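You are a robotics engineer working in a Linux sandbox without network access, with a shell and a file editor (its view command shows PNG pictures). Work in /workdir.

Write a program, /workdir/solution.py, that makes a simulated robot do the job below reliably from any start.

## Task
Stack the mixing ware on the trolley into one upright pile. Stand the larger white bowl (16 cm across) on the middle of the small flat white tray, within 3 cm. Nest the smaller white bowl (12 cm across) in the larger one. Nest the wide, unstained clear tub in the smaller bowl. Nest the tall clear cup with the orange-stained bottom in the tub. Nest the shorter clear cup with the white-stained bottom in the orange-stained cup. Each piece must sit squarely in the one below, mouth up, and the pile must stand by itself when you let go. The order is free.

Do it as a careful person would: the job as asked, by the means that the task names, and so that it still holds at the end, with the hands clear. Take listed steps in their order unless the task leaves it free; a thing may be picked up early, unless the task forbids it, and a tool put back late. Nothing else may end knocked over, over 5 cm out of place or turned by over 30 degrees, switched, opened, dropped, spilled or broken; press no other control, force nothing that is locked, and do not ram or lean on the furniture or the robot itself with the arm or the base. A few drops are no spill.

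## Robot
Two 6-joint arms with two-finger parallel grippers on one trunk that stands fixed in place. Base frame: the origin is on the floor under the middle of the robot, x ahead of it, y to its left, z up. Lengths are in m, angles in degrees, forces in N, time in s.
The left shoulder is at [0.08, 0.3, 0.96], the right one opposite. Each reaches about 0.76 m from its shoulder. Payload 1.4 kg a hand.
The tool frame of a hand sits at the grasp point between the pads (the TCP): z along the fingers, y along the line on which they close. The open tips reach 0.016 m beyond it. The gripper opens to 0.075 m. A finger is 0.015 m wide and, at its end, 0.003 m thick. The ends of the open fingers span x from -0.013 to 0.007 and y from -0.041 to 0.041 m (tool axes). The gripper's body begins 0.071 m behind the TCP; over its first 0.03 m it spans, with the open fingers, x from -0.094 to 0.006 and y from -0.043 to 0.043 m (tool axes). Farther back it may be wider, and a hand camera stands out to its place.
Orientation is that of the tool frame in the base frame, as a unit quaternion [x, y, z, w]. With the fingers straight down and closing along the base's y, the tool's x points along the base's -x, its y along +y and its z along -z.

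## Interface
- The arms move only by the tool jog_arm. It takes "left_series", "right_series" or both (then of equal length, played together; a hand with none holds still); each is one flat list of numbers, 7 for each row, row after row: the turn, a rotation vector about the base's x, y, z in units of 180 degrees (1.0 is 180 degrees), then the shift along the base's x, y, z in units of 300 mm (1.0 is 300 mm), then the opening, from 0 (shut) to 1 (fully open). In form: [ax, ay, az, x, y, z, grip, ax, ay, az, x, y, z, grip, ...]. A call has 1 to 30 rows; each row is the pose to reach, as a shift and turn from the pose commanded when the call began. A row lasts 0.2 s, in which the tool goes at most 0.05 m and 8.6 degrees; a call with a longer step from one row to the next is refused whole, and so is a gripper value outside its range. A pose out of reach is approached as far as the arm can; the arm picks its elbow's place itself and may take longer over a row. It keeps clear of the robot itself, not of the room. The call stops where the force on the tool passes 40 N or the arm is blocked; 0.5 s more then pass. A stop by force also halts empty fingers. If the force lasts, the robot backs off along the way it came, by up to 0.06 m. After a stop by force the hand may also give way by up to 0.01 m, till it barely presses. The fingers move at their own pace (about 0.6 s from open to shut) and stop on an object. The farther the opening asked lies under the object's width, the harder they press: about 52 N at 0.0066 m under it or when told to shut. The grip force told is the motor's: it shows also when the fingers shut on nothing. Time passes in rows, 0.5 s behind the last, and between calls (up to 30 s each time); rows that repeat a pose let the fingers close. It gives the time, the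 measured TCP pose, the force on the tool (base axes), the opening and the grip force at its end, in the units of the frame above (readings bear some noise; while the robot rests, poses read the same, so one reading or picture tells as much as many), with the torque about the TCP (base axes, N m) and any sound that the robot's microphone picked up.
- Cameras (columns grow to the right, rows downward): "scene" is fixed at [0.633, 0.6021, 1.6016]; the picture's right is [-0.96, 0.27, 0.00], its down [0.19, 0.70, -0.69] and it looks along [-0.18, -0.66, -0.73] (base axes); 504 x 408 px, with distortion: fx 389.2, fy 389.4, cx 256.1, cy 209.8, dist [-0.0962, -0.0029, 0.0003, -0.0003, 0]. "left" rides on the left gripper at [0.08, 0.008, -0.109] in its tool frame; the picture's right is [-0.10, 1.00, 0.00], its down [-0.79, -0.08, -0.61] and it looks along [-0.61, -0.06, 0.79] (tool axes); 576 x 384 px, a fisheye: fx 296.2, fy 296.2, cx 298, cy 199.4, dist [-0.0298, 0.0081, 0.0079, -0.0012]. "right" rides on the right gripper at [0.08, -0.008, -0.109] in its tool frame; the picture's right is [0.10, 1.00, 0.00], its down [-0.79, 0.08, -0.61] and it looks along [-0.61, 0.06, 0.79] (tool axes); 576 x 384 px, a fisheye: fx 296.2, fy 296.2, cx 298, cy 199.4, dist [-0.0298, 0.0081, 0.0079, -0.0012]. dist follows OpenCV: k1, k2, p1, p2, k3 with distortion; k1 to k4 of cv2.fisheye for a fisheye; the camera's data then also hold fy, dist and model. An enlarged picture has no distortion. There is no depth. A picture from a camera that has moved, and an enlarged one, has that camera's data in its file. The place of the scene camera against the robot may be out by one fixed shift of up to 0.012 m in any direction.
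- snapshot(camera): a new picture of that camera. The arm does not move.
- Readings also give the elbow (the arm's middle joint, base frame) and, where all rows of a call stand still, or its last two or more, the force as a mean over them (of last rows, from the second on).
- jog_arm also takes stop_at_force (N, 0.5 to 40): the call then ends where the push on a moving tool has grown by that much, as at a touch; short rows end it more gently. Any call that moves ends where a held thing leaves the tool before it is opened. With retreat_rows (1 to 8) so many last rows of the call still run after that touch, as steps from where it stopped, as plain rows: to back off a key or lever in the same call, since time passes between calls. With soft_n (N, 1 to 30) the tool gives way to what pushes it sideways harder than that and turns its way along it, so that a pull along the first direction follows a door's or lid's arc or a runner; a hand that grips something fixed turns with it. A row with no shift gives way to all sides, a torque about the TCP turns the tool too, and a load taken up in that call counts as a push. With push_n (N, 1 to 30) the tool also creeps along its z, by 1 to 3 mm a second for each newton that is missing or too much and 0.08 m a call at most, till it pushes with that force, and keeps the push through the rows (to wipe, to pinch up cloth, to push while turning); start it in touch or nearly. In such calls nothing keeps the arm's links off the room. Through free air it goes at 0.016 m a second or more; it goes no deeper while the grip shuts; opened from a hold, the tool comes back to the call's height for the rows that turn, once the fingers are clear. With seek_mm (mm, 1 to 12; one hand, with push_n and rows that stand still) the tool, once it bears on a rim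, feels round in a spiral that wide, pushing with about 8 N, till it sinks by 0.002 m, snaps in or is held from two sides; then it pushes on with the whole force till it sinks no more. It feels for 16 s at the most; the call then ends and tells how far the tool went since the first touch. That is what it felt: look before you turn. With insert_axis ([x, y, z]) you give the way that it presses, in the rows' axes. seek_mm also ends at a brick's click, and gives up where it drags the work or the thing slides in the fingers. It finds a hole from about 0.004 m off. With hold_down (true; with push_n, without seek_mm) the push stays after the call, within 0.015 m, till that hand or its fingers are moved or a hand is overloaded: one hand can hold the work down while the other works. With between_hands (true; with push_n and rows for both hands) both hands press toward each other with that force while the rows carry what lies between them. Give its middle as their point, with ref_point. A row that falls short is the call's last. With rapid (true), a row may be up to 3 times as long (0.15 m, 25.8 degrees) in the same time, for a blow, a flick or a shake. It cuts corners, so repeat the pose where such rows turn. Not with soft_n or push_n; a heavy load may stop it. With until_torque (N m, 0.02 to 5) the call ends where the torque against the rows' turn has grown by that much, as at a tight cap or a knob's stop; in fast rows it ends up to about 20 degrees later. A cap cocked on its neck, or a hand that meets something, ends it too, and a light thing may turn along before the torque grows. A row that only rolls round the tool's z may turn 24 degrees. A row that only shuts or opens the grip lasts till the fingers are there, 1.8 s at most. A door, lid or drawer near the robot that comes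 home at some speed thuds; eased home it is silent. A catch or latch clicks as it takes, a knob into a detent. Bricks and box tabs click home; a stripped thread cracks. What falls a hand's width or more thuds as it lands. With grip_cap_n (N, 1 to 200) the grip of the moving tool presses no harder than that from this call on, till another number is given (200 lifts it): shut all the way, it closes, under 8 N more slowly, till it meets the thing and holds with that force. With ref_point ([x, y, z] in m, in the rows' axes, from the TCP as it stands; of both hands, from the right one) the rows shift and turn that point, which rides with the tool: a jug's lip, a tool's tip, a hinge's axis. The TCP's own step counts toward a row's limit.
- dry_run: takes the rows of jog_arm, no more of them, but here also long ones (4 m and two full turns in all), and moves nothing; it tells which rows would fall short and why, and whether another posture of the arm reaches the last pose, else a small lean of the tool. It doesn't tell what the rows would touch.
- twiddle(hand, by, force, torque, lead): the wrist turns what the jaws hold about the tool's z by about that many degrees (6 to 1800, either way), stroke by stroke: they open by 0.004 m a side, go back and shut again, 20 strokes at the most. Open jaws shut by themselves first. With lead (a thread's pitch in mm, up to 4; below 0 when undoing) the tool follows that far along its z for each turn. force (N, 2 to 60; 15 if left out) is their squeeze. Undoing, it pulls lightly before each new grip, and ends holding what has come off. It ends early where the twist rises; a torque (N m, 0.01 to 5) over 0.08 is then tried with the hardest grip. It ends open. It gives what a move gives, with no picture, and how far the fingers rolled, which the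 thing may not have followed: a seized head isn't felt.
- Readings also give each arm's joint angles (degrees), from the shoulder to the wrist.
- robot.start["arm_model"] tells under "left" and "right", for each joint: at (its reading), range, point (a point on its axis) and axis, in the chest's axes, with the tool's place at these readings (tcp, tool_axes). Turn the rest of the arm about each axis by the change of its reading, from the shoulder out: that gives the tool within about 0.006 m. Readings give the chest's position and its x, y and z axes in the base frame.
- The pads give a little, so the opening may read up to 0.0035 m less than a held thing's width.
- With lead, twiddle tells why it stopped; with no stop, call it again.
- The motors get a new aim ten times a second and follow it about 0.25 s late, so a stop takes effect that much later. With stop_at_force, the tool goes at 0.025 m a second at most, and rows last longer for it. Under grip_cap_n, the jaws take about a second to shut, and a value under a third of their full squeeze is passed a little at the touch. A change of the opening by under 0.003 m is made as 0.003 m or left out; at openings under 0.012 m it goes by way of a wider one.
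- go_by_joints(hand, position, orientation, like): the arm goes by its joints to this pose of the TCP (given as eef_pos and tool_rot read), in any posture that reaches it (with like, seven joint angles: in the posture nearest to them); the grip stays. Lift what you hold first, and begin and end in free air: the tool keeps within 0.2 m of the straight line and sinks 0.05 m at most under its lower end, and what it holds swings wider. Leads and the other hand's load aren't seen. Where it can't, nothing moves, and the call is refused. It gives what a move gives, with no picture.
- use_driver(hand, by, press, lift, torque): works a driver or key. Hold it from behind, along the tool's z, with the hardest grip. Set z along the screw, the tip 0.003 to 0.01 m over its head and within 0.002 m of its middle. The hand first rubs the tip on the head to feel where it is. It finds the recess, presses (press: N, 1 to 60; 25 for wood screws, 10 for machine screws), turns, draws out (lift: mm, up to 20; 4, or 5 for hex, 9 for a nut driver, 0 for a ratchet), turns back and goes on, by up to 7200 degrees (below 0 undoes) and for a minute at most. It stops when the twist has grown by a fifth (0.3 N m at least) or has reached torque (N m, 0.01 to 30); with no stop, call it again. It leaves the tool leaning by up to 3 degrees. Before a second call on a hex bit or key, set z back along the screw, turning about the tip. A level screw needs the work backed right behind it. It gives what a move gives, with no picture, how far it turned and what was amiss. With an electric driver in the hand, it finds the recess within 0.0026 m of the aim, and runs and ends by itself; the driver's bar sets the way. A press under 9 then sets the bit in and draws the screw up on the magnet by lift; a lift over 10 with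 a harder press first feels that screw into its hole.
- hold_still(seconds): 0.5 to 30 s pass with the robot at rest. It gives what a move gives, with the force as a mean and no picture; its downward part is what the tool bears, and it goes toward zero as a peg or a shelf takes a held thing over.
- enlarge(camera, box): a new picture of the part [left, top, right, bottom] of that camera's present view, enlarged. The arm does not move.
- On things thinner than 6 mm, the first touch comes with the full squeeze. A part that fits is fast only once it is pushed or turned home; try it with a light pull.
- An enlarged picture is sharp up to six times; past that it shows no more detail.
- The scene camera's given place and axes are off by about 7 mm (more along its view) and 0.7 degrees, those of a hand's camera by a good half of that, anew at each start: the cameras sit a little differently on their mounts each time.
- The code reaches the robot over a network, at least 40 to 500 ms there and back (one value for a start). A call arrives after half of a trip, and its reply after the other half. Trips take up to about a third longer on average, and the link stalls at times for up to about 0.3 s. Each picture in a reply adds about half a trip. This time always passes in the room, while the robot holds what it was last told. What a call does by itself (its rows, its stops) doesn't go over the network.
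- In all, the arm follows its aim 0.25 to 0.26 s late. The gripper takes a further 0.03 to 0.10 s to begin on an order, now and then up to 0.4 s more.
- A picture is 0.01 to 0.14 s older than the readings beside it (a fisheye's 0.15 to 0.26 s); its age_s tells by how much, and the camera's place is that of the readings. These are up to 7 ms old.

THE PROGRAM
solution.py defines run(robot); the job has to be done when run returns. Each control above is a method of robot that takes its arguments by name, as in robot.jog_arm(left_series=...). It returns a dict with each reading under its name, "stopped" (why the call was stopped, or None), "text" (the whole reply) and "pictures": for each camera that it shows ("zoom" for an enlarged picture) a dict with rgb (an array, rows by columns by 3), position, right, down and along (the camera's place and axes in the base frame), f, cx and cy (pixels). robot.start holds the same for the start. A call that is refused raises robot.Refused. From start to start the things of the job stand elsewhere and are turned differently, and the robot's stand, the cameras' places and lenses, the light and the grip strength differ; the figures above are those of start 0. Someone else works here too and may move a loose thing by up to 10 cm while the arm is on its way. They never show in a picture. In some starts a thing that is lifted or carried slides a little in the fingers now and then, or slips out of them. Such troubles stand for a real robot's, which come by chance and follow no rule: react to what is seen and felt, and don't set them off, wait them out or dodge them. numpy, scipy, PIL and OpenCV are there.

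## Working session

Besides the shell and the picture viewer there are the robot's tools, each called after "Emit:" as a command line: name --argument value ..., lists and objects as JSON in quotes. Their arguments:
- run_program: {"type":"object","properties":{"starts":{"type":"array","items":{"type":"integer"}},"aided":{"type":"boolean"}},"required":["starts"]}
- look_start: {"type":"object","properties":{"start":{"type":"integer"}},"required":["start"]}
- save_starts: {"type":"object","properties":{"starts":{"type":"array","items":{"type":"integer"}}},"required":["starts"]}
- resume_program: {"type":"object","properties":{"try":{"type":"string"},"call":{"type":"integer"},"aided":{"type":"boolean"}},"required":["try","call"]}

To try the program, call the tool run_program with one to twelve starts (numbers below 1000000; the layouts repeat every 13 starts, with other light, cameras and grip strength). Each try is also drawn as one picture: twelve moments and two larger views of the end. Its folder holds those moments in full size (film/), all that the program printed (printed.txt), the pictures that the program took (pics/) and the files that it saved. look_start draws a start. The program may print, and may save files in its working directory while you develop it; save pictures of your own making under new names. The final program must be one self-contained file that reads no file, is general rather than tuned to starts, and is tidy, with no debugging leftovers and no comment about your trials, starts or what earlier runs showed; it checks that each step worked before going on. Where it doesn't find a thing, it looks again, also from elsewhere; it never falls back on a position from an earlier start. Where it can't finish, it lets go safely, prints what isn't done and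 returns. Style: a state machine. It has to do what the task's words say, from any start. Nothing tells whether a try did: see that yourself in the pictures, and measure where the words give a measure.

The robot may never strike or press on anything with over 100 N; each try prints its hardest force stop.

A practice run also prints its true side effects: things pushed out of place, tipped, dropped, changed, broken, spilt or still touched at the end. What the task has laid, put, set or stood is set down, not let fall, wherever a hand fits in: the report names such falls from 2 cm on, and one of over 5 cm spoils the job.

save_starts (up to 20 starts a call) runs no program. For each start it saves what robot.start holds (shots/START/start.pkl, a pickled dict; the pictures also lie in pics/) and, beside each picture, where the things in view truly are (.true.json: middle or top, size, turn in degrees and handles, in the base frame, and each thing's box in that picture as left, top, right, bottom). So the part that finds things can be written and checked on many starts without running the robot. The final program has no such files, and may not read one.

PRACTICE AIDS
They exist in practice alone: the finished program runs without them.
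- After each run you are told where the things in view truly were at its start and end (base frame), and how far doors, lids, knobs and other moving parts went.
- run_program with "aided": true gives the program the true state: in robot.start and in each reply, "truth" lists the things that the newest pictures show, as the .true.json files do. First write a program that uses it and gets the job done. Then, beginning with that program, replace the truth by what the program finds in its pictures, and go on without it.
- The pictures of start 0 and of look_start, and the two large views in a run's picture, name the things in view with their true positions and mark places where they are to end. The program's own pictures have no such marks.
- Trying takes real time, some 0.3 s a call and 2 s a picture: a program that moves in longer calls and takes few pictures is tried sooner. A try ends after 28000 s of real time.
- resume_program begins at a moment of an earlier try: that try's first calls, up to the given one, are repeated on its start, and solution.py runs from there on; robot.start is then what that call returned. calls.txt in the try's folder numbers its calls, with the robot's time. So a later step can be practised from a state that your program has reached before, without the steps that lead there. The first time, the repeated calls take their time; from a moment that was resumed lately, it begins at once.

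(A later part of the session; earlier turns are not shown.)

```bash
cd /workdir && python3 mkinj.py && cat build.sh && wc -l src/*.py && cat src/z_inj.py
```

```text
#!/bin/bash
cd /workdir
cat src/a_geom.py src/b_vision.py src/c_plan.py src/d_rig.py src/e_job.py > solution.py
if [ "$1" != final ]; then
  echo "_STATES=[n for n in 'wake survey inspect look_around choose approach grasp lift carry align follow_pile lower release twist recover put_back withdraw verify finish give_up'.split() if hasattr(Job,n)]" >> solution.py
  cat src/z_dev.py src/z_inj.py >> solution.py
fi
python3 -m py_compile solution.py
  226 src/a_geom.py
  290 src/b_vision.py
  164 src/c_plan.py
  239 src/d_rig.py
  469 src/e_job.py
   75 src/z_dev.py
    0 src/z_inj.py
 1463 total
```

```bash
cd /workdir && cat src/a_geom.py src/b_vision.py
```

```text
"""Stacks the mixing ware on the tray, bottom piece first.

Every piece is found by fitting its known outline to the edges in the pictures.
It is pinched by its rim, measured again in the hand, and lowered into its seat
while the cameras watch.  The job is run by the state machine in class Job.
"""
from contextlib import suppress

import cv2
import numpy as np
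from scipy.spatial.transform import Rotation

TABLE_Z = 0.800
UP = np.array([0.0, 0.0, 1.0])
DEG = np.pi / 180


# ---------------------------------------------------------------- geometry

def unit(v):
    return v / np.maximum(np.linalg.norm(v, axis=-1, keepdims=True), 1e-12)


def rigid(shift=(0, 0, 0), turn=(0, 0, 0)):
    """Poses (4 x 4) from shifts and rotation vectors; leading axes broadcast."""
    shift, turn = np.broadcast_arrays(np.asarray(shift, float), np.asarray(turn, float))
    pose = np.zeros(shift.shape[:-1] + (4, 4))
    pose[..., :3, :3] = Rotation.from_rotvec(turn.reshape(-1, 3).copy()).as_matrix().reshape(turn.shape + (3,))
    pose[..., :3, 3] = shift
    pose[..., 3, 3] = 1
    return pose


def inverse(pose):
    return np.linalg.inv(pose)


def apply(pose, points):
    return points @ np.swapaxes(pose[..., :3, :3], -1, -2) + pose[..., None, :3, 3]


def shifted(pose, shift):
    """The pose moved along the base's axes."""
    return rigid(shift) @ pose


def difference(start, goal):
    """Shift and rotation vector, in the base's axes, that lead from start to goal."""
    turn = goal[..., :3, :3] @ np.swapaxes(start[..., :3, :3], -1, -2)
    vector = Rotation.from_matrix(turn.reshape(-1, 3, 3)).as_rotvec().reshape(turn.shape[:-1])
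    return goal[..., :3, 3] - start[..., :3, 3], vector


def advanced(pose, shift, turn):
    """The pose shifted, and turned about its own origin, in the base's axes."""
    out = rigid(turn=turn) @ pose
    out[..., :3, 3] = pose[..., :3, 3] + shift
    return out


def between(start, goal, parts):
    """Poses on the straight way from start to goal; parts run from 0 to 1."""
    shift, turn = difference(start, goal)
    parts = np.asarray(parts, float)[..., None]
    return advanced(start[..., None, :, :], shift[..., None, :] * parts, turn[..., None, :] * parts)


def lean_of(pose):
    """Angle between a pose's z and the vertical."""
    return np.arccos(np.clip(pose[2, 2], -1, 1))


def yaw_of(pose):
    return np.arctan2(pose[1, 0], pose[0, 0])


def grid(*axes):
    return np.stack(np.meshgrid(*axes, indexing="ij"), -1).reshape(-1, len(axes))


class Frame:
    """A believed pose that hangs on another frame, or on the room."""

    def __init__(self, local=None, parent=None, shape=None):
        self.local = np.eye(4) if local is None else local
        self.parent = parent
        self.shape = shape

    @property
    def pose(self):
        return self.local if self.parent is None else self.parent.pose @ self.local

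    @property
    def place(self):
        return self.pose[:3, 3]

    @property
    def middle(self):
        return apply(self.pose, self.shape.middle[None])[0]

    @property
    def lowest(self):
        return apply(self.pose, self.shape.hull)[:, 2].min()

    def hang_on(self, parent):
        self.local = self.pose if parent is None else inverse(parent.pose) @ self.pose
        self.parent = parent


# ------------------------------------------------------------------ shapes

class Vessel:
    """A round thing with its origin under the middle of its foot.

    wall: (radius, height) from foot to rim.  rings: further visible circles as
    (radius, height, where seen): "outside", "inside" the mouth, or "always".
    It shows its colour over the lowest part of its height.
    """

    def __init__(self, name, wall, rings, colour, part=1.0):
        self.name, self.colour = name, colour
        self.wall = np.array(wall, float)
        self.radius, self.height = self.wall[-1]
        self.rings = [(self.radius, self.height, "always"), *rings]
        self.curve = np.polynomial.Polynomial.fit(self.wall[:, 1], self.wall[:, 0], len(wall) - 1).convert()
        self.slope = self.curve.deriv()
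        self.middle = UP * self.height / 2
        self.hull = self.circles(10, np.array([0, 0.5, 1]))
        self.coloured = self.circles(8, np.array([0.1, 0.5, 0.9]) * part) * (0.75, 0.75, 1)

    def circles(self, count, parts):
        """Points round the wall at parts of its height."""
        angle, z = grid(np.arange(count) * 2 * np.pi / count, parts * self.height).T
        return np.stack([self.curve(z) * np.cos(angle), self.curve(z) * np.sin(angle), z], -1)

    def outline(self, eye, count):
        """Points, tangents and visibility of the edges that an eye sees."""
        far = max(np.hypot(eye[0], eye[1]), 1e-6)
        angles = (np.arange(count) + 0.5) * 2 * np.pi / count
        cos, sin = np.cos(angles), np.sin(angles)
        points, tangents, seen = [], [], []
        for r, z, where in self.rings:
            points.append(np.stack([r * cos, r * sin, np.full(count, z)], -1))
            tangents.append(np.stack([-sin, cos, np.zeros(count)], -1))
            if where == "outside":
                seen.append(far * cos - r - self.slope(z) * (eye[2] - z) > 0.02 * far)
            elif where == "inside":
                part = (self.height - z) / max(eye[2] - z, 1e-6)
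                seen.append(np.hypot(r * cos + (far - r * cos) * part, r * sin * (1 - part)) < self.radius - 0.002)
            else:
                seen.append(np.ones(count, bool))
        steps = int(count * self.height / (2 * np.pi * self.radius))
        z = (np.arange(steps) + 0.5) * self.height / steps
        cos = (self.curve(z) + self.slope(z) * (eye[2] - z)) / far
        grazed = np.abs(cos) < 0.995
        if len(self.wall) > 2:
            levels = np.linspace(0.004, self.height - 0.002, 30)
            limit = np.minimum.accumulate((self.curve(levels) + self.slope(levels) * (eye[2] - levels)) / far)
            cos = np.cos(np.linspace(0.05, 1.7, count // 4))
            z, grazed = np.interp(-cos, -limit, levels), (cos < limit[0]) & (cos > limit[-1])
        cos = np.clip(cos, -0.999, 0.999)
        for side in (1, -1):
            sin = side * np.sqrt(1 - cos * cos)
            flank = np.stack([self.curve(z) * cos, self.curve(z) * sin, z], -1)
            normal = np.stack([cos, sin, -self.slope(z)], -1)
            points.append(flank)
            tangents.append(unit(np.cross(normal, np.array([far, 0, eye[2]]) - flank)))
            seen.append(grazed)
        facing = rigid(turn=UP * np.arctan2(eye[1], eye[0]))[:3, :3].T
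        seen = np.concatenate(seen)
        return np.vstack(points)[seen] @ facing, np.vstack(tangents)[seen] @ facing

    def hides(self, eye, points):
        """Which points lie behind the wall or the floor for an eye above the rim."""
        levels = np.linspace(0, self.height, 6)[:, None]
        parts = np.clip((levels - points[:, 2]) / np.maximum(eye[2] - points[:, 2], 1e-6), 0, 1)
        passed = points + parts[..., None] * (eye - points)
        inside = np.hypot(passed[..., 0], passed[..., 1]) < self.curve(np.clip(passed[..., 2], 0, self.height))
        return (points[:, 2] < self.height) & inside.any(0) & ~(inside.all(0) & (points[:, 2] > 0))

    def lying(self):
        """Poses on its side, pointing every way, with its middle over the origin."""
        flare = np.arctan2(self.radius - self.wall[0, 0], self.height)
        pose = rigid(UP * self.wall[0, 0] * np.cos(flare), (0, np.pi / 2 - flare, 0))
        pose[0, 3] = -self.height / 2
        return rigid(turn=UP * np.arange(0, 360, 12)[:, None] * DEG) @ pose


class Lines:
    """A thing whose edges are fixed chains of straight lines."""

    def __init__(self, name, chains, colour):
        self.name, self.colour = name, colour
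        self.starts = np.vstack([np.array(chain)[:-1] for chain in chains])
        self.ends = np.vstack([np.array(chain)[1:] for chain in chains])
        self.middle = self.starts.mean(0)
        self.hull = self.starts
        self.coloured = self.middle + 0.8 * (np.vstack([self.starts, (self.starts + self.ends) / 2]) - self.middle)

    def outline(self, eye, count):
        steps = max(2, 2 * count // len(self.starts))
        parts = (np.arange(steps)[:, None, None] + 0.5) / steps
        points = self.starts + parts * (self.ends - self.starts)
        tangents = np.broadcast_to(unit(self.ends - self.starts), points.shape)
        return points.reshape(-1, 3), tangents.reshape(-1, 3)


BOWL = Vessel("larger bowl", [(0.0568, 0), (0.0795, 0.051)],
              [(0.0568, 0, "outside"), (0.0562, 0.002, "inside")], "white")
DISH = Vessel("smaller bowl", [(0.0253, 0), (0.0483, 0.015), (0.0556, 0.030), (0.060, 0.045)], [], "white")
TUB = Vessel("clear tub", [(0.0466, 0), (0.0645, 0.101)], [(0.0452, 0.0025, "always")], "grey")
TALL = Vessel("orange-stained cup", [(0.0344, 0), (0.0467, 0.140)],
              [(0.0344, 0, "outside"), (0.0411, 0.0763, "always")], "orange", 0.2)
SHORT = Vessel("white-stained cup", [(0.0313, 0), (0.0427, 0.110)],
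               [(0.0313, 0, "outside"), (0.0364, 0.049, "always")], "grey")
TIN = Vessel("brush tin", [(0.045, 0), (0.045, 0.125)], [(0.045, 0, "outside")], "black")
TRAY = Lines("tray", [[(0.1 * x, 0.07 * y, 0.008) for x, y in ((1, 1), (1, -1), (-1, -1), (-1, 1), (1, 1))]], "white")
FINGER_EDGES = [[(-0.0283, 0.0375, -0.0158), (-0.0064, 0.0375, 0.0136), (0.0054, 0.0375, 0.0154)],
                [(0.0063, 0.0402, 0.0154), (0.0061, 0.0453, -0.0114), (0.0048, 0.0544, -0.0299)]]
FINGERS = Lines("open fingers", [np.array(edge) * (1, side, 1) for edge in FINGER_EDGES for side in (1, -1)], "black")
SHORT_RIM = Lines("rim", [apply(rigid(turn=UP * np.arange(0, 361, 10)[:, None] * DEG),
                                np.array([[SHORT.radius, 0, SHORT.height]]))[:, 0]], "grey")
WARE = [BOWL, DISH, TUB, TALL, SHORT]
OPAQUE = [BOWL, DISH, TIN]


# ------------------------------------------------------------------ vision

def camera_pose(picture):
    """The pose that a picture's data give for its camera, made exactly square."""
    pose = np.eye(4)
    axes = np.column_stack([picture["right"], picture["down"], picture["along"]])
    pose[:3, :3] = Rotation.from_matrix(axes).as_matrix()
    pose[:3, 3] = picture["position"]
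    return pose


def sample(image, pixels):
    """Bilinear values of an image at pixels (..., 2); zero outside it."""
    flat = pixels.reshape(-1, pixels.shape[-2], 2).astype(np.float32)
    return cv2.remap(image, flat, None, cv2.INTER_LINEAR).reshape(*pixels.shape[:-1], -1)


def behind_balls(eye, points, centres, radii):
    """Which points are hidden from an eye by balls (..., n, 3)."""
    balls = centres - eye
    along = balls @ unit(points - eye).T
    miss = (balls ** 2).sum(-1)[..., None] - along ** 2
    return ((miss < radii[:, None] ** 2) & (along > 0) & (along < np.linalg.norm(points - eye, axis=-1))).any(-2)


class View:
    """One picture, tied to the frame of the camera that took it.

    What lies behind the opaque things, or behind the balls that stand for the arms, does not show in it.
    """

    def __init__(self, picture, camera, opaque=(), balls=np.zeros((0, 4))):
        self.picture, self.camera, self.opaque, self.balls = picture, camera, opaque, balls
        self.size = np.array(picture["rgb"].shape[1::-1])
        lab = cv2.cvtColor(picture["rgb"].astype(np.float32) / 255, cv2.COLOR_RGB2Lab)
        self.lab = cv2.GaussianBlur(lab, (0, 0), 0.8)
        self.dx = cv2.Sobel(self.lab, -1, 1, 0, scale=1 / 8)
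        self.dy = cv2.Sobel(self.lab, -1, 0, 1, scale=1 / 8)
        xx, yy, xy = (self.dx ** 2).sum(2), (self.dy ** 2).sum(2), (self.dx * self.dy).sum(2)
        self.grain = float(np.clip(np.sqrt(np.percentile(xx + yy, 25)), 0.25, 1.0))
        self.directions = np.dstack([xx - yy, 2 * xy]) / (xx + yy + (3 * self.grain) ** 2)[..., None]
        self.blurred = {}

    def pixels(self, points):
        """Where points, given in the camera's frame, appear."""
        x, y, z = points[..., 0], points[..., 1], points[..., 2]
        k = self.picture.get("dist")
        if self.picture.get("model") == "fisheye":
            r = np.hypot(x, y) + 1e-9
            angle = np.minimum(np.arctan2(r, z), 1.5)
            a2 = angle * angle
            scale = angle * (1 + a2 * (k[0] + a2 * (k[1] + a2 * (k[2] + a2 * k[3])))) / r
            u, v = x * scale, y * scale
        else:
            z = np.maximum(z, 1e-3)
            u, v = x / z, y / z
            if k is not None:
                r2 = np.minimum(u * u + v * v, 1.5)
                scale = 1 + r2 * (k[0] + r2 * (k[1] + r2 * k[4]))
                u, v = (u * scale + 2 * k[2] * u * v + k[3] * (r2 + 2 * u * u),
                        v * scale + 2 * k[3] * u * v + k[2] * (r2 + 2 * v * v))
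        f = self.picture["f"]
        return np.stack([self.picture["cx"] + f * u, self.picture["cy"] + self.picture.get("fy", f) * v], -1)

    def pixels_of(self, points):
        """Where points, given in the base frame, appear."""
        return self.pixels(apply(inverse(self.camera.pose), np.atleast_2d(points)))

    def shows(self, pixels, border=4):
        return ((pixels > border) & (pixels < self.size - 1 - border)).all(-1)

    def hidden(self, thing, local):
        """Which points of a thing are hidden by the arms or by other things."""
        eye, points = self.camera.place, apply(thing.pose, local)
        hidden = behind_balls(eye, points, self.balls[:, :3], self.balls[:, 3])
        for other in self.opaque:
            if other is not thing:
                seen = apply(inverse(other.pose), np.vstack([eye, points]))
                hidden |= other.shape.hides(seen[0], seen[1:])
        return hidden

    def agreement(self, pixels, normals, blur):
        """How well the picture's edges run across the normals: -1 to 1 for each pixel."""
        if blur not in self.blurred:
            self.blurred[blur] = cv2.GaussianBlur(self.directions, (0, 0), blur)
        found = sample(self.blurred[blur], pixels)
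        nx, ny = normals[..., 0], normals[..., 1]
        return found[..., 0] * (nx * nx - ny * ny) + found[..., 1] * 2 * nx * ny

    def nearest_edges(self, pixels, normals, reach):
        """For each pixel: the offset along its normal to the likeliest edge, and that edge's clarity."""
        offsets = np.arange(-reach - 0.5, reach + 0.51, 0.5)
        along = normals[:, ::-1] * (1, -1)
        strip = (pixels[:, None, None] + offsets[:, None, None] * normals[:, None, None]
                 + np.arange(-2, 3)[:, None] * along[:, None, None]).reshape(len(pixels), -1, 2)
        dx, dy = (sample(d, strip).reshape(len(pixels), len(offsets), 5, 3).mean(2) for d in (self.dx, self.dy))
        across = np.linalg.norm(dx * normals[:, None, :1] + dy * normals[:, None, 1:], axis=-1)
        askew = np.linalg.norm(dx * along[:, None, :1] + dy * along[:, None, 1:], axis=-1)
        clarity = np.maximum(across ** 2 - 4 * askew ** 2, 0) / (across ** 2 + (1.5 * self.grain) ** 2)
        before, here, after = across[:, :-2], across[:, 1:-1], across[:, 2:]
        merit = ((here >= before) & (here > after)) * clarity[:, 1:-1] * here / (here + 2)
        merit = merit * np.exp(-0.5 * (offsets[1:-1] / (0.6 * reach)) ** 2)
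        best = np.arange(len(pixels)), merit.argmax(1)
        bend = before[best] - 2 * here[best] + after[best] - 1e-9
        offset = offsets[1:-1][best[1]] + 0.25 * np.clip((before[best] - after[best]) / bend, -1, 1)
        return offset, (merit[best] > 0) * clarity[:, 1:-1][best]


class Trace:
    """The outline of a thing as one view should show it."""

    def __init__(self, view, thing, count):
        self.view, self.thing = view, thing
        relative = self.relative()
        local, tangents = thing.shape.outline(inverse(relative)[:3, 3], count)
        points = apply(relative, local)
        pixels = view.pixels(points)
        along = unit(view.pixels(apply(relative, local + 1e-4 * tangents)) - pixels)
        shown = view.shows(pixels) & (points[:, 2] > 0.02) & ~view.hidden(thing, local)
        self.share = shown.mean()
        self.local, self.points, self.pixels = local[shown], points[shown], pixels[shown]
        self.normals = along[shown, ::-1] * (-1, 1)

    def relative(self):
        return inverse(self.view.camera.pose) @ self.thing.pose

    def support(self):
        """The part of the shown outline that lies on edges of the picture; less if little of it shows."""
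        if not len(self.pixels):
            return 0.0
        offset, clarity = self.view.nearest_edges(self.pixels, self.normals, 2)
        return float(np.mean(clarity * (np.abs(offset) < 1.5)) * min(1, self.share / 0.4))


class Doubt:
    """How far a frame may be off: a spread for the shift along and the turn about its own axes."""

    def __init__(self, frame, shift, turn, pivot=(0, 0, 0)):
        self.frame = frame
        spread = np.r_[np.broadcast_to(shift, 3), np.broadcast_to(turn, 3)]
        self.open = spread > 0
        self.spread = spread[self.open]
        self.before, self.after = frame.local @ rigid(pivot), rigid(-np.asarray(pivot, float))

    def set(self, values):
        step = np.zeros(6)
        step[self.open] = values
        self.frame.local = self.before @ rigid(step[:3], step[3:]) @ self.after


class Fit:
    """Moves doubted frames until the outlines of things lie on the edges in the views."""

    def __init__(self, sights, doubts):
        self.sights, self.doubts = sights, doubts
        self.spread = np.concatenate([doubt.spread for doubt in doubts])
        self.values = np.zeros(len(self.spread))
        self.random = np.random.default_rng(0)

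    def set(self, values):
        ends = np.cumsum([len(doubt.spread) for doubt in self.doubts])
        for doubt, part in zip(self.doubts, np.split(values, ends[:-1])):
            doubt.set(part)

    def undo(self):
        self.values = np.zeros(len(self.spread))
        self.set(self.values)

    def linearise(self, count):
        """The traces, how their points move with each value, and how far across the outline that is."""
        traces = [Trace(view, thing, count) for view, thing in self.sights]
        traces = [trace for trace in traces if len(trace.pixels)]
        moved = []
        for step in 1e-5 * np.eye(len(self.values)):
            self.set(self.values + step)
            moved.append([apply(trace.relative(), trace.local) for trace in traces])
        self.set(self.values)
        rates, across = [], []
        for trace, points in zip(traces, map(np.array, zip(*moved))):
            rates.append((points - trace.points) / 1e-5)
            across.append(((trace.view.pixels(points) - trace.pixels) * trace.normals).sum(-1).T / 1e-5)
        return traces, rates, across

    def search(self):
        """Coarse to fine: tries many values and keeps those whose outlines agree best."""
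        for stage in range(3):
            traces, rates, across = self.linearise(36)
            if not traces:
                return
            across = np.vstack(across)
            stiffness = across.T @ across / len(across)
            if stage == 0:
                wide = np.sqrt(np.diag(stiffness) @ self.spread ** 2)
                blur = float(np.clip(np.round(wide / 5), 1, 5))
                steps = self.random.normal(size=(4000, len(self.values))) * self.spread * 1.2
                leaders = np.zeros((1, len(self.values)))
            else:
                spread = np.linalg.inv(stiffness / (0.7 * blur) ** 2 + np.diag(2 / self.spread ** 2))
                steps = self.random.multivariate_normal(0 * self.values, spread, 2000, method="cholesky")
                blur = max(1.0, np.floor(blur * 0.6))
            steps[:len(leaders)] = 0
            steps += leaders[np.arange(len(steps)) % len(leaders)]
            total = sum(trace.view.agreement(trace.view.pixels(trace.points + np.tensordot(steps, rate, 1)),
                                             trace.normals, blur).sum(1) for trace, rate in zip(traces, rates))
            total = total / len(across) - 0.001 * (((self.values + steps) / self.spread) ** 2).sum(1)
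            leaders = steps[np.argsort(-total)[:10 if stage == 0 else 4]]
            self.values = self.values + leaders[0]
            leaders = leaders - leaders[0]
            self.set(self.values)

    def polish(self, reaches=(4, 4, 3, 3, 2, 2, 2)):
        """Robust least squares on the edges next to the outlines."""
        prior = np.diag(1 / self.spread ** 2)
        for reach in reaches:
            traces, _, across = self.linearise(72)
            if not traces:
                return
            across = np.vstack(across)
            offset, clarity = np.hstack([t.view.nearest_edges(t.pixels, t.normals, reach) for t in traces])
            step = np.zeros(len(self.values))
            for _ in range(5):
                weight = clarity / (1 + ((offset - across @ step) / (0.4 * reach)) ** 2) ** 2 / 1.5 ** 2
                weighted = across.T * weight
                step = np.linalg.solve(weighted @ across + prior, weighted @ offset - prior @ self.values)
            self.values = self.values + step
            self.set(self.values)

    def solve(self):
        self.search()
        self.polish()
        return self


def support(view, thing):
    return Trace(view, thing, 72).support()


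def colour_maps(view):
    """How grey, white, black and orange each pixel is next to the trolley's wood: 0 to 1."""
    rgb = cv2.GaussianBlur(view.picture["rgb"].astype(np.float32), (0, 0), 1.0)
    warmth = (rgb[..., 0] - rgb[..., 2]) / (rgb.sum(2) + 10)
    light = view.lab[..., 0]
    wooden = (warmth > 0.16) & (light > 20)
    if wooden.mean() < 0.02:
        wooden = warmth >= np.percentile(warmth, 98)
    warmth, light = warmth / np.median(warmth[wooden]), light / np.median(light[wooden])
    black = np.clip((0.6 - light) / 0.2, 0, 1)
    return {"grey": np.clip((0.9 - warmth) / 0.25, 0, 1) * (1 - black),
            "white": np.clip((0.6 - warmth) / 0.25, 0, 1) * np.clip((light - 0.8) / 0.3, 0, 1),
            "black": black,
            "orange": np.clip((warmth - 1.15) / 0.2, 0, 1) * (1 - black)}


def candidates(view, shape, orientations, taken, count=5):
    """The poses, best first, at which a shape's outline and colour match a view.

    orientations: poses on the origin, to be shifted all over the trolley's top.
    taken: the places (x, y) of other things.
    """
    spots = grid(np.arange(-4, 4.1) * 0.005, np.arange(-4, 4.1) * 0.005, [0])
    to_camera = inverse(view.camera.pose)
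    steps = spots @ to_camera[:3, :3].T
    colour = colour_maps(view)[shape.colour]
    pixel = np.linalg.norm(view.camera.place - (0.55, 0, TABLE_Z)) / view.picture["f"]
    blur = float(np.clip(np.round(0.002 / pixel), 1, 4))
    found = []
    for tile in grid(np.arange(0.27, 0.93, 0.045), np.arange(-0.50, 0.56, 0.045), [TABLE_Z]):
        if not view.shows(view.pixels_of(tile), -15).all():
            continue
        free = np.ones(len(spots), bool)
        for place in taken:
            free &= np.linalg.norm(tile[:2] + spots[:, :2] - place, axis=1) > 0.075
        for orientation in orientations if free.any() else ():
            pose = shifted(orientation, tile)
            trace = Trace(view, Frame(pose, shape=shape), 28)
            if trace.share < 0.4:
                continue
            edges = view.agreement(view.pixels(trace.points + steps[:, None]), trace.normals, blur).mean(1)
            fill = sample(colour, view.pixels(apply(to_camera @ pose, shape.coloured) + steps[:, None])).mean((1, 2))
            scores = free * (edges * np.sqrt(trace.share) + 0.3 * fill)
            found.append((scores.max(), shifted(pose, spots[scores.argmax()])))
    best = []
    for _, pose in sorted(found, key=lambda entry: -entry[0]):
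        if all(np.linalg.norm(apply(pose - other, shape.middle[None])) > 0.025 for other in best):
            best.append(pose)
            if len(best) == count:
                break
    return best
```

```bash
cd /workdir && cat src/c_plan.py src/d_rig.py
```

```text
# ---------------------------------------------------------------- planning

# Balls (x, y, z, radius) in the tool's frame that cover the fingers, then the gripper and its camera.
FINGER_BALLS = np.array([(x, side * y, z, r) for side in (1, -1)
                         for x, y, z, r in ((0, 0.020, 0.008, 0.008), (-0.010, 0.022, -0.015, 0.015))])
HAND_BALLS = np.array([(x, side * y, z, r) for side in (1, -1)
                       for x, y, z, r in ((-0.025, 0.026, -0.048, 0.024), (-0.015, 0.034, -0.085, 0.026),
                                          (-0.070, 0.034, -0.085, 0.026))]
                      + [(-0.044, 0, -0.125, 0.040), (-0.044, 0, -0.167, 0.040),
                         (0.035, 0, -0.118, 0.014), (0.060, 0, -0.115, 0.014), (0.085, 0, -0.113, 0.020)])
# The backs of the fingers' ends when they are just open enough to pass over a rim.
FINGER_BACKS = np.array([(0, side * y, z) for side in (1, -1) for y, z in ((0.013, 0.014), (0.015, 0.0))])
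# The outline (x, z) of a pad, and the length of it that lies flat enough on a round wall.
PAD_OUTLINE = np.vstack([np.linspace((0.006, -0.03), (0.006, 0.0155), 24), np.linspace((-0.0064, 0.0136), (-0.0283, -0.0158), 18)])
LONGEST_BITE = 0.036
WRIST = np.array([-0.044, 0.0, -0.1665])
UPPER_ARM, FOREARM, WRIST_LINK = 0.264, 0.2522, 0.074
BRUSHES = (0.11, 0.222, 0.045, 0.088)  # the cone that they fill above their tin
CLUTTER = 0.015                        # the height of the flat things that lie about
BARRED = 100                           # the cost of what cannot be done


def posture(side, poses):
    """For tool poses: the strain on the arm, and balls that cover its links."""
    tool_x, tool_z = poses[..., :3, 0], poses[..., :3, 2]
    wrist = apply(poses, WRIST[None])[..., 0, :]
    root = np.array([0.06, 0.3 * side, 0.96])
    out = unit((wrist - root) * (1, 1, 0))
    shoulder = root + 0.02 * out
    swing = np.arcsin(np.clip((tool_z * np.cross(UP, out)).sum(-1), -1, 1))
    pitch = np.arctan2((tool_z * out).sum(-1), -tool_z[..., 2])
    sin, cos = np.sin(pitch)[..., None], np.cos(pitch)[..., None]
    front = out * cos + UP * sin
    roll = np.arctan2(-(np.cross(front, tool_x) * tool_z).sum(-1), -(front * tool_x).sum(-1))
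    knuckle = wrist - WRIST_LINK * (out * sin - UP * cos)
    span = np.linalg.norm(knuckle - shoulder, axis=-1)
    bend = np.arccos(np.clip((span ** 2 - UPPER_ARM ** 2 - FOREARM ** 2) / (2 * UPPER_ARM * FOREARM), -1, 1))
    lift = (np.arctan2(((knuckle - shoulder) * out).sum(-1), (knuckle - shoulder)[..., 2])
            - np.arctan2(FOREARM * np.sin(bend), UPPER_ARM + FOREARM * np.cos(bend)))
    elbow = shoulder + UPPER_ARM * (out * np.sin(lift)[..., None] + UP * np.cos(lift)[..., None])
    strain = 0.0
    for value, easy, limit in ((span, 0.485, 0.5125), (bend / DEG, 135, 155), (np.abs(roll) / DEG, 95, 115),
                               (np.abs(swing) / DEG, 45, 80), (180 - (pitch + lift + bend) / DEG, 86, 100),
                               (np.abs(pitch) / DEG, 70, 95), (-poses[..., 0, 3], -0.24, -0.19)):
        used = np.maximum(value - easy, 0) / (limit - easy)
        strain = strain + used ** 2 + np.where(used > 1, BARRED * used, 3 * used ** 8)
    centres = np.stack([wrist + 0.045 * front, knuckle] + [knuckle + part * (elbow - knuckle) for part in (0.25, 0.5, 0.75, 1)], -2)
    return strain, centres, np.array([0.036, 0.046, 0.04, 0.04, 0.04, 0.05])


def arm_balls(arm, poses):
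    """For tool poses: the strain on the arm, and centres and radii of balls that cover it up to the fingers."""
    strain, links, radii = posture(arm.side, arm.as_read(poses))
    return strain, np.concatenate([apply(poses, HAND_BALLS[:, :3]), links], -2), np.r_[HAND_BALLS[:, 3], radii]


def posts_of(things):
    """Obstacles as cones: the way into their frame, lower and upper end, lower and upper radius."""
    posts = []
    for thing in things:
        shape = thing.shape
        if shape is not TRAY:
            posts.append((inverse(thing.pose), 0, shape.height, max(shape.wall[0, 0], 0.7 * shape.radius), shape.radius))
        if shape is TIN:
            posts.append((inverse(thing.pose), *BRUSHES))
    return posts


def gap_to(posts, centres, radii):
    """The least distance between balls (..., n, 3) and posts."""
    gap = np.full(centres.shape[:-2], np.inf)
    for inward, low, high, below, above in posts:
        x, y, z = (inward[:3, :3] @ centres.reshape(-1, 3).T + inward[:3, 3:]).reshape(3, *centres.shape[:-1])
        aside = np.hypot(x, y) - below - (above - below) * np.clip((z - low) / (high - low), 0, 1)
        beyond = np.maximum(z - high, low - z)
        distance = np.where(beyond > 0, np.hypot(np.maximum(aside, 0), beyond), np.maximum(aside, beyond))
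        gap = np.minimum(gap, (distance - radii).min(-1))
    return gap


def gap_to_wall(thing, points):
    """The least distance between points (..., n, 3) and the wall of a vessel."""
    x, y, z = np.moveaxis(apply(inverse(thing.pose), points), -1, 0)
    below = np.minimum(z, thing.shape.height)
    return np.hypot(np.hypot(x, y) - thing.shape.curve(below) + 0.003, z - below).min(-1) - 0.005


def judge(arm, poses, posts, touched=(), load=None):
    """Strain and clearance at tool poses.  Only the fingers and the load may come near the touched posts."""
    strain, body, radii = arm_balls(arm, poses)
    fingers = apply(poses, FINGER_BALLS[:, :3])
    gaps = [gap_to(posts, body, radii), gap_to(touched, body, radii) + 0.015, gap_to(posts, fingers, FINGER_BALLS[:, 3]),
            (body[..., 2] - radii).min(-1) - TABLE_Z - CLUTTER, fingers[..., 2].min(-1) - TABLE_Z]
    if load is not None:
        load = apply(poses, load)
        gaps += [gap_to(posts, load, 0.0), load[..., 2].min(-1) - TABLE_Z]
    return strain, np.min(gaps, axis=0)


def crowding(gap, least=0.008):
    """The cost of a clearance."""
    return (np.maximum(0.04 - gap, 0) / 0.02) ** 2 + BARRED * (gap < least) * (1 + (least - gap) / 0.01)


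def pinch_poses(shape, depth):
    """Ways to pinch a vessel's rim so deep: the tool in the vessel's frame with open jaws
    and with shut ones, and how awkward each way is.

    The pads lie flat on the wall and are slanted along it; their wedge is even
    about the way down at a slant of some 20 degrees.  For more reach the open
    jaws may lean outward: the vessel then tips up into them as they shut.
    """
    sign, slant, lean = grid([1, -1], np.arange(-55, 76, 5) * DEG, np.array([0, 12, 24]) * DEG).T[..., None]
    flare = np.arctan(shape.slope(shape.height - depth / 2))
    down = -np.array([np.sin(flare), 0, np.cos(flare)])
    y = sign * np.array([np.cos(flare), 0, -np.sin(flare)])
    level = np.cross(y, down)
    x, z = level * np.cos(slant) + down * np.sin(slant), down * np.cos(slant) - level * np.sin(slant)
    depth = np.minimum(depth, LONGEST_BITE * np.cos(slant))
    pad_x, pad_z = PAD_OUTLINE.T
    sunk, along = pad_x * np.sin(slant) + pad_z * np.cos(slant), pad_x * np.cos(slant) - pad_z * np.sin(slant)
    tip = sunk.max(1, keepdims=True)
    along = np.where(sunk > tip - depth, along, np.nan)
    middle = (np.nanmin(along, 1, keepdims=True) + np.nanmax(along, 1, keepdims=True)) / 2
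    rim = np.array([shape.radius - 0.0015, 0, shape.height])
    shut = rigid(rim + (depth - tip) * down - middle * level)
    shut[:, :3, :3] = np.stack([x, y, z], -1)
    pivot = rim + depth / 2 * down
    opened = rigid(pivot, lean * (0, 1, 0)) @ rigid(-pivot) @ shut
    slant, lean = slant[:, 0] / DEG, lean[:, 0] / DEG
    return opened, shut, ((slant - 18) / 30) ** 2 + (np.maximum(slant - 55, 0) / 10) ** 2 + lean / 6


def wall_up(thing, point):
    """The way up a vessel's wall at its rim, next to a point."""
    out = unit(apply(inverse(thing.pose), point[None])[0] * (1, 1, 0))
    return thing.pose[:3, :3] @ unit(UP + thing.shape.slope(thing.shape.height - 0.01) * out)


def find_route(arm, goal, posts, load=None):
    """Three tool poses and the goal that keep farthest from the posts, and whether that way is clear."""
    start = arm.tool.pose
    strain, gap = judge(arm, np.array([start, goal]), posts, load=load)
    least, excused = min(0.012, gap.min()) - 0.004, strain[0]
    random = np.random.default_rng(0)
    # Each corner is a part of the straight way, a shift from there and a turn.
    leaders = np.array([[[part, 0, 0, height, 0, 0, 0] for part in parts]
                        for parts in ((0.25, 0.5, 0.75), (0, 0.5, 1)) for height in (0, 0.05, 0.1, 0.16)])
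    for width in (1.0, 0.8, 0.6, 0.4, 0.3, 0.2):
        noise = random.normal(size=(240, 3, 7)) * 0.7 + random.normal(size=(240, 1, 7)) * 0.7
        noise[:len(leaders)] = 0
        trials = leaders[np.arange(240) % len(leaders)] + width * noise * (0.15, 0.05, 0.05, 0.05, 0.1, 0.1, 0.2)
        corners = advanced(between(start, goal, np.clip(trials[..., 0], 0, 1)), trials[..., 1:4], trials[..., 4:])
        corners = np.concatenate([np.broadcast_to(start, (240, 1, 4, 4)), corners, np.broadcast_to(goal, (240, 1, 4, 4))], 1)
        shift, turn = difference(corners[:, :-1], corners[:, 1:])
        lengths = np.linalg.norm(shift, axis=-1) + 0.1 * np.linalg.norm(turn, axis=-1)
        strain, gap = judge(arm, between(corners[:, :-1], corners[:, 1:], np.arange(1, 9) / 8), posts, load=load)
        trouble = np.where(strain > excused, strain, np.minimum(strain, 2)) + crowding(gap, least)
        cost = ((lengths + 0.01) * (1 + 2 * trouble.mean(-1))).sum(1) + BARRED * (trouble >= BARRED).any((1, 2))
        order = np.argsort(cost)
        leaders = trials[order[:12]]
    return corners[order[0], 1:], cost[order[0]] < BARRED


# --------------------------------------------------------------- the robot

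FULL_OPENING = 0.075
MOST_LAG = 0.03  # a tool that trails its command by more than this is touching something


class Setback(Exception):
    """A step did not go as it should."""


class Eye:
    """One camera."""

    def __init__(self, rig, name, carrier=None):
        self.rig, self.name = rig, name
        picture = rig.robot.start["pictures"][name]
        self.frame = Frame(camera_pose(picture))
        self.frame.hang_on(carrier)
        self.first = View(picture, self.frame)

    def view_of(self, picture):
        balls = [np.column_stack(arm_balls(arm, arm.tool.pose)[1:]) for arm in self.rig.arms if arm.eye is not self]
        opaque = [thing for thing in self.rig.known if thing.shape in OPAQUE]
        return View(picture, self.frame, opaque, np.vstack(balls))

    def look(self):
        return self.view_of(self.rig.robot.snapshot(camera=self.name)["pictures"][self.name])

    def look_at(self, things, margin=0.025):
        """An enlarged picture of some things, or a whole one if they are not in sight."""
        pixels = np.vstack([Trace(self.first, thing, 24).pixels for thing in things])
        if len(pixels) < 5:
            return self.look()
        margin *= self.first.picture["f"] / np.linalg.norm(things[0].place - self.frame.place)
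        low = np.clip(pixels.min(0) - margin, 0, self.first.size - 70)
        high = np.clip(pixels.max(0) + margin, low + 70, self.first.size)
        reply = self.rig.robot.enlarge(camera=self.name, box=[int(value) for value in (*low, *high)])
        return self.view_of(reply["pictures"]["zoom"])


class Arm:
    """One arm: its last reading, its last command and where its tool is believed to be."""

    def __init__(self, rig, name, side):
        self.name, self.side = name, side
        self.read = self.aim = self.reading(rig.robot.start)
        self.tool = Frame(self.read.copy())
        self.eye = Eye(rig, name, self.tool)
        self.opening = self.width = FULL_OPENING
        self.home = rigid((0.26, 0.30 * side, 1.11), UP * -28 * DEG * side) @ rigid(turn=(0, 148 * DEG, 0))
        self.lookout = rigid((0.46, 0.24 * side, 1.11), UP * -10 * DEG * side) @ rigid(turn=(0, 143 * DEG, 0))

    def reading(self, reply):
        return rigid(reply[self.name + "_eef_pos"], Rotation.from_quat(reply[self.name + "_tool_rot"]).as_rotvec())

    def note(self, reply):
        read = self.reading(reply)
        self.tool.local = advanced(self.tool.local, *difference(self.read, read))
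        self.read, self.width = read, reply[self.name + "_grip_width"]

    def as_read(self, poses):
        """What the readings would be with the tool truly at these poses."""
        out = poses.copy()
        out[..., :3, :3] = poses[..., :3, :3] @ self.tool.pose[:3, :3].T @ self.read[:3, :3]
        out[..., :3, 3] += self.read[:3, 3] - self.tool.place
        return out

    def is_home(self):
        return np.linalg.norm(self.tool.place - self.home[:3, 3]) < 0.04


class Rig:
    """The robot's arms and cameras, and the things that they have found."""

    def __init__(self, robot):
        self.robot = robot
        self.known = []
        self.arms = [Arm(self, "left", 1), Arm(self, "right", -1)]
        self.scene = Eye(self, "scene")

    def play(self, courses):
        """Commands each arm's poses, one to a row."""
        for first in range(0, len(next(iter(courses.values()))), 30):
            series = {}
            for arm, poses in courses.items():
                shift, turn = difference(arm.aim, poses[first:first + 30])
                grip = np.full(len(shift), arm.opening / FULL_OPENING)
                series[arm.name + "_series"] = np.column_stack([turn / np.pi, shift / 0.3, grip]).ravel().tolist()
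            reply = self.robot.jog_arm(**series)
            for arm in self.arms:
                arm.note(reply)
            for arm, poses in courses.items():
                fell_short = reply["stopped"] or any(key.startswith(arm.name + " hand out of reach") for key in reply)
                arm.aim = arm.read if fell_short else poses[:first + 30][-1]
            if reply["stopped"]:
                raise Setback(reply["stopped"])

    def follow(self, arm, corners, step):
        """Goes through tool poses, at most a step to a row."""
        poses = [arm.aim]
        for corner in arm.as_read(np.array(corners)):
            shift, turn = difference(poses[-1], corner)
            rows = np.ceil(max(np.linalg.norm(shift) / step, np.linalg.norm(turn) / (7 * DEG), 1))
            poses.extend(between(poses[-1], corner, np.arange(1, rows + 1) / rows))
        self.play({arm: np.array(poses[1:] + poses[-1:])})

    def nudge(self, arm, goal):
        """A short, slow move that allows for the way the tool now trails its command."""
        shift, turn = difference(arm.read, arm.aim)
        part = MOST_LAG / max(np.linalg.norm(shift), MOST_LAG)
        self.follow(arm, [advanced(goal, part * shift, part * turn)], 0.012)

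    def settle(self, arm, goal, within):
        """Nudges until the tool rests at the goal.  Gives how far off it stays."""
        for _ in range(5):
            shift, turn = difference(arm.tool.pose, goal)
            if np.linalg.norm(shift) < within and np.linalg.norm(turn) < max(1 * DEG, 5 * within):
                break
            self.nudge(arm, goal)
        return np.linalg.norm(goal[:3, 3] - arm.tool.place)

    def set_opening(self, arm, opening):
        arm.opening = opening
        self.play({arm: np.array([arm.aim] * 2)})


# ------------------------------------------------------------- the trolley

# The part of a thing's outline that lies on edges when it is clearly, surely, likely or perhaps there.
CLEAR, SURE, LIKELY, FAINT = 0.75, 0.65, 0.52, 0.36
SLACK = 0.013  # how far off a measured height may be


def is_resting(thing, height, slack):
    """Whether a thing rests at a height, or on something low that lies there."""
    return -slack < thing.lowest - height < slack + 0.04


class Trolley:
    """Finds the things on the trolley and keeps track of them."""

    def __init__(self, rig):
        self.rig = rig
        self.things = {shape: Frame(shape=shape) for shape in (TRAY, BOWL, DISH, TALL, SHORT, TIN, TUB)}

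    def posts(self, without=()):
        return posts_of([thing for thing in self.rig.known if thing not in without])

    def survey(self):
        """Finds what the scene camera shows, and squares that camera with the trolley's top."""
        scene = self.rig.scene
        wide = scene.look()
        sights = [(self.search(thing, scene, wide, self.standing(thing), slack=4 * SLACK), thing)
                  for thing in self.things.values()]
        sights = [(view, thing) for view, thing in sights if view]
        doubts = [Doubt(scene.frame, 0.01, 0.6 * DEG)]
        for _, thing in sights:
            self.stand(thing, scene, TABLE_Z)
            doubts.append(Doubt(thing, (0.05, 0.05, 0), (0, 0, 2 * DEG * (thing.shape is TRAY))))
        Fit(sights, doubts).polish((6, 5, 4, 3, 3, 2, 2, 2))

    def sight_hand(self, arm, shift, turn):
        """Corrects where a tool is by what its camera shows."""
        view = arm.eye.look()
        Fit([(view, thing) for thing in self.rig.known], [Doubt(arm.tool, shift, turn)]).solve()
        return view

    @staticmethod
    def standing(thing):
        return rigid(turn=UP * np.arange(0, 180 if thing.shape is TRAY else 1, 9)[:, None] * DEG)

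    @staticmethod
    def stand(thing, eye, height, level=True):
        """Slides a thing along an eye's line of sight until its foot is at a height."""
        ray = thing.middle - eye.frame.place
        thing.local = shifted(thing.pose, ray * (height - thing.place[2]) / ray[2])
        if level:
            thing.local = rigid((*thing.middle[:2], height), UP * yaw_of(thing.pose))

    def measure(self, thing, eye, pose, shift, tilt):
        """Fits a thing, from a pose on, in an enlarged picture.  Gives the support and the view."""
        thing.local = pose
        view = eye.look_at([thing])
        turn = (tilt, tilt, 5 * DEG * (thing.shape is TRAY))
        Fit([(view, thing)], [Doubt(thing, shift, turn, thing.shape.middle)]).solve()
        return support(view, thing), view

    def measure_askew(self, thing, eye, view, height):
        """Fits a thing that may lean on something, with its lowest point at a height."""
        Fit([(view, thing)], [Doubt(thing, 0.005, (7 * DEG, 7 * DEG, 0), thing.shape.middle)]).solve()
        self.stand(thing, eye, height + thing.place[2] - thing.lowest, level=False)
        return self.measure(thing, eye, thing.pose, 0.005, 2 * DEG)

    def search(self, thing, eye, wide, orientations, height=TABLE_Z, slack=SLACK):
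        """Looks all over a picture for a thing that rests at a height.  Gives a view that shows it, or None."""
        known = self.rig.known
        taken = [other.middle[:2] for other in known
                 if other.shape is not TRAY and np.hypot(*(other.place - thing.place)[:2]) > 0.04]
        wide.opaque = [other for other in wide.opaque if other is not thing]
        best = (LIKELY, None, thing.local)
        for pose in candidates(wide, thing.shape, shifted(orientations, UP * (height - TABLE_Z)), taken):
            upright = lean_of(pose) < DEG
            score, view = self.measure(thing, eye, pose, 0.008, (1 if upright else 5) * DEG)
            if score > best[0] and is_resting(thing, height, slack):
                best = (score, view, thing.local)
            if thing.shape in WARE and score > FAINT and (best[0] < CLEAR or not upright):
                score, view = self.measure_askew(thing, eye, view, height)
                if score > max(SURE, best[0] - 0.02) and is_resting(thing, height, slack):
                    best = (score, view, thing.local)
            if best[0] > SURE:
                break
        _, view, thing.local = best
        if view and thing not in known:
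            known.append(thing)
        return view

    def confirm(self, thing, eyes, pose, enough=LIKELY, shift=0.005, tilt=2 * DEG):
        """The first eye that sees a thing at or near a pose, or None."""
        before = thing.local
        for eye in eyes:
            score, _ = self.measure(thing, eye, pose, shift, tilt)
            if score > enough and abs(thing.place[2] - pose[2, 3]) < SLACK:
                return eye
        thing.local = before
        return None

    def locate(self, thing, eyes, height=TABLE_Z):
        """Finds a thing where it was, or else standing at a height or lying anywhere.  Tells whether it did."""
        eye = thing in self.rig.known and self.confirm(thing, eyes[:1], thing.pose, (LIKELY + SURE) / 2)
        ways = [self.standing(thing)]
        if height == TABLE_Z and thing.shape in (TUB, TALL, SHORT):
            ways.append(thing.shape.lying())
        for way in ways:
            eye = eye or next((each for each in eyes if self.search(thing, each, each.look(), way, height)), None)
        if eye and lean_of(thing.pose) < 4 * DEG and abs(thing.place[2] - height) < 0.008:
            self.stand(thing, eye, height, level=height == TABLE_Z)
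        return bool(eye)
```

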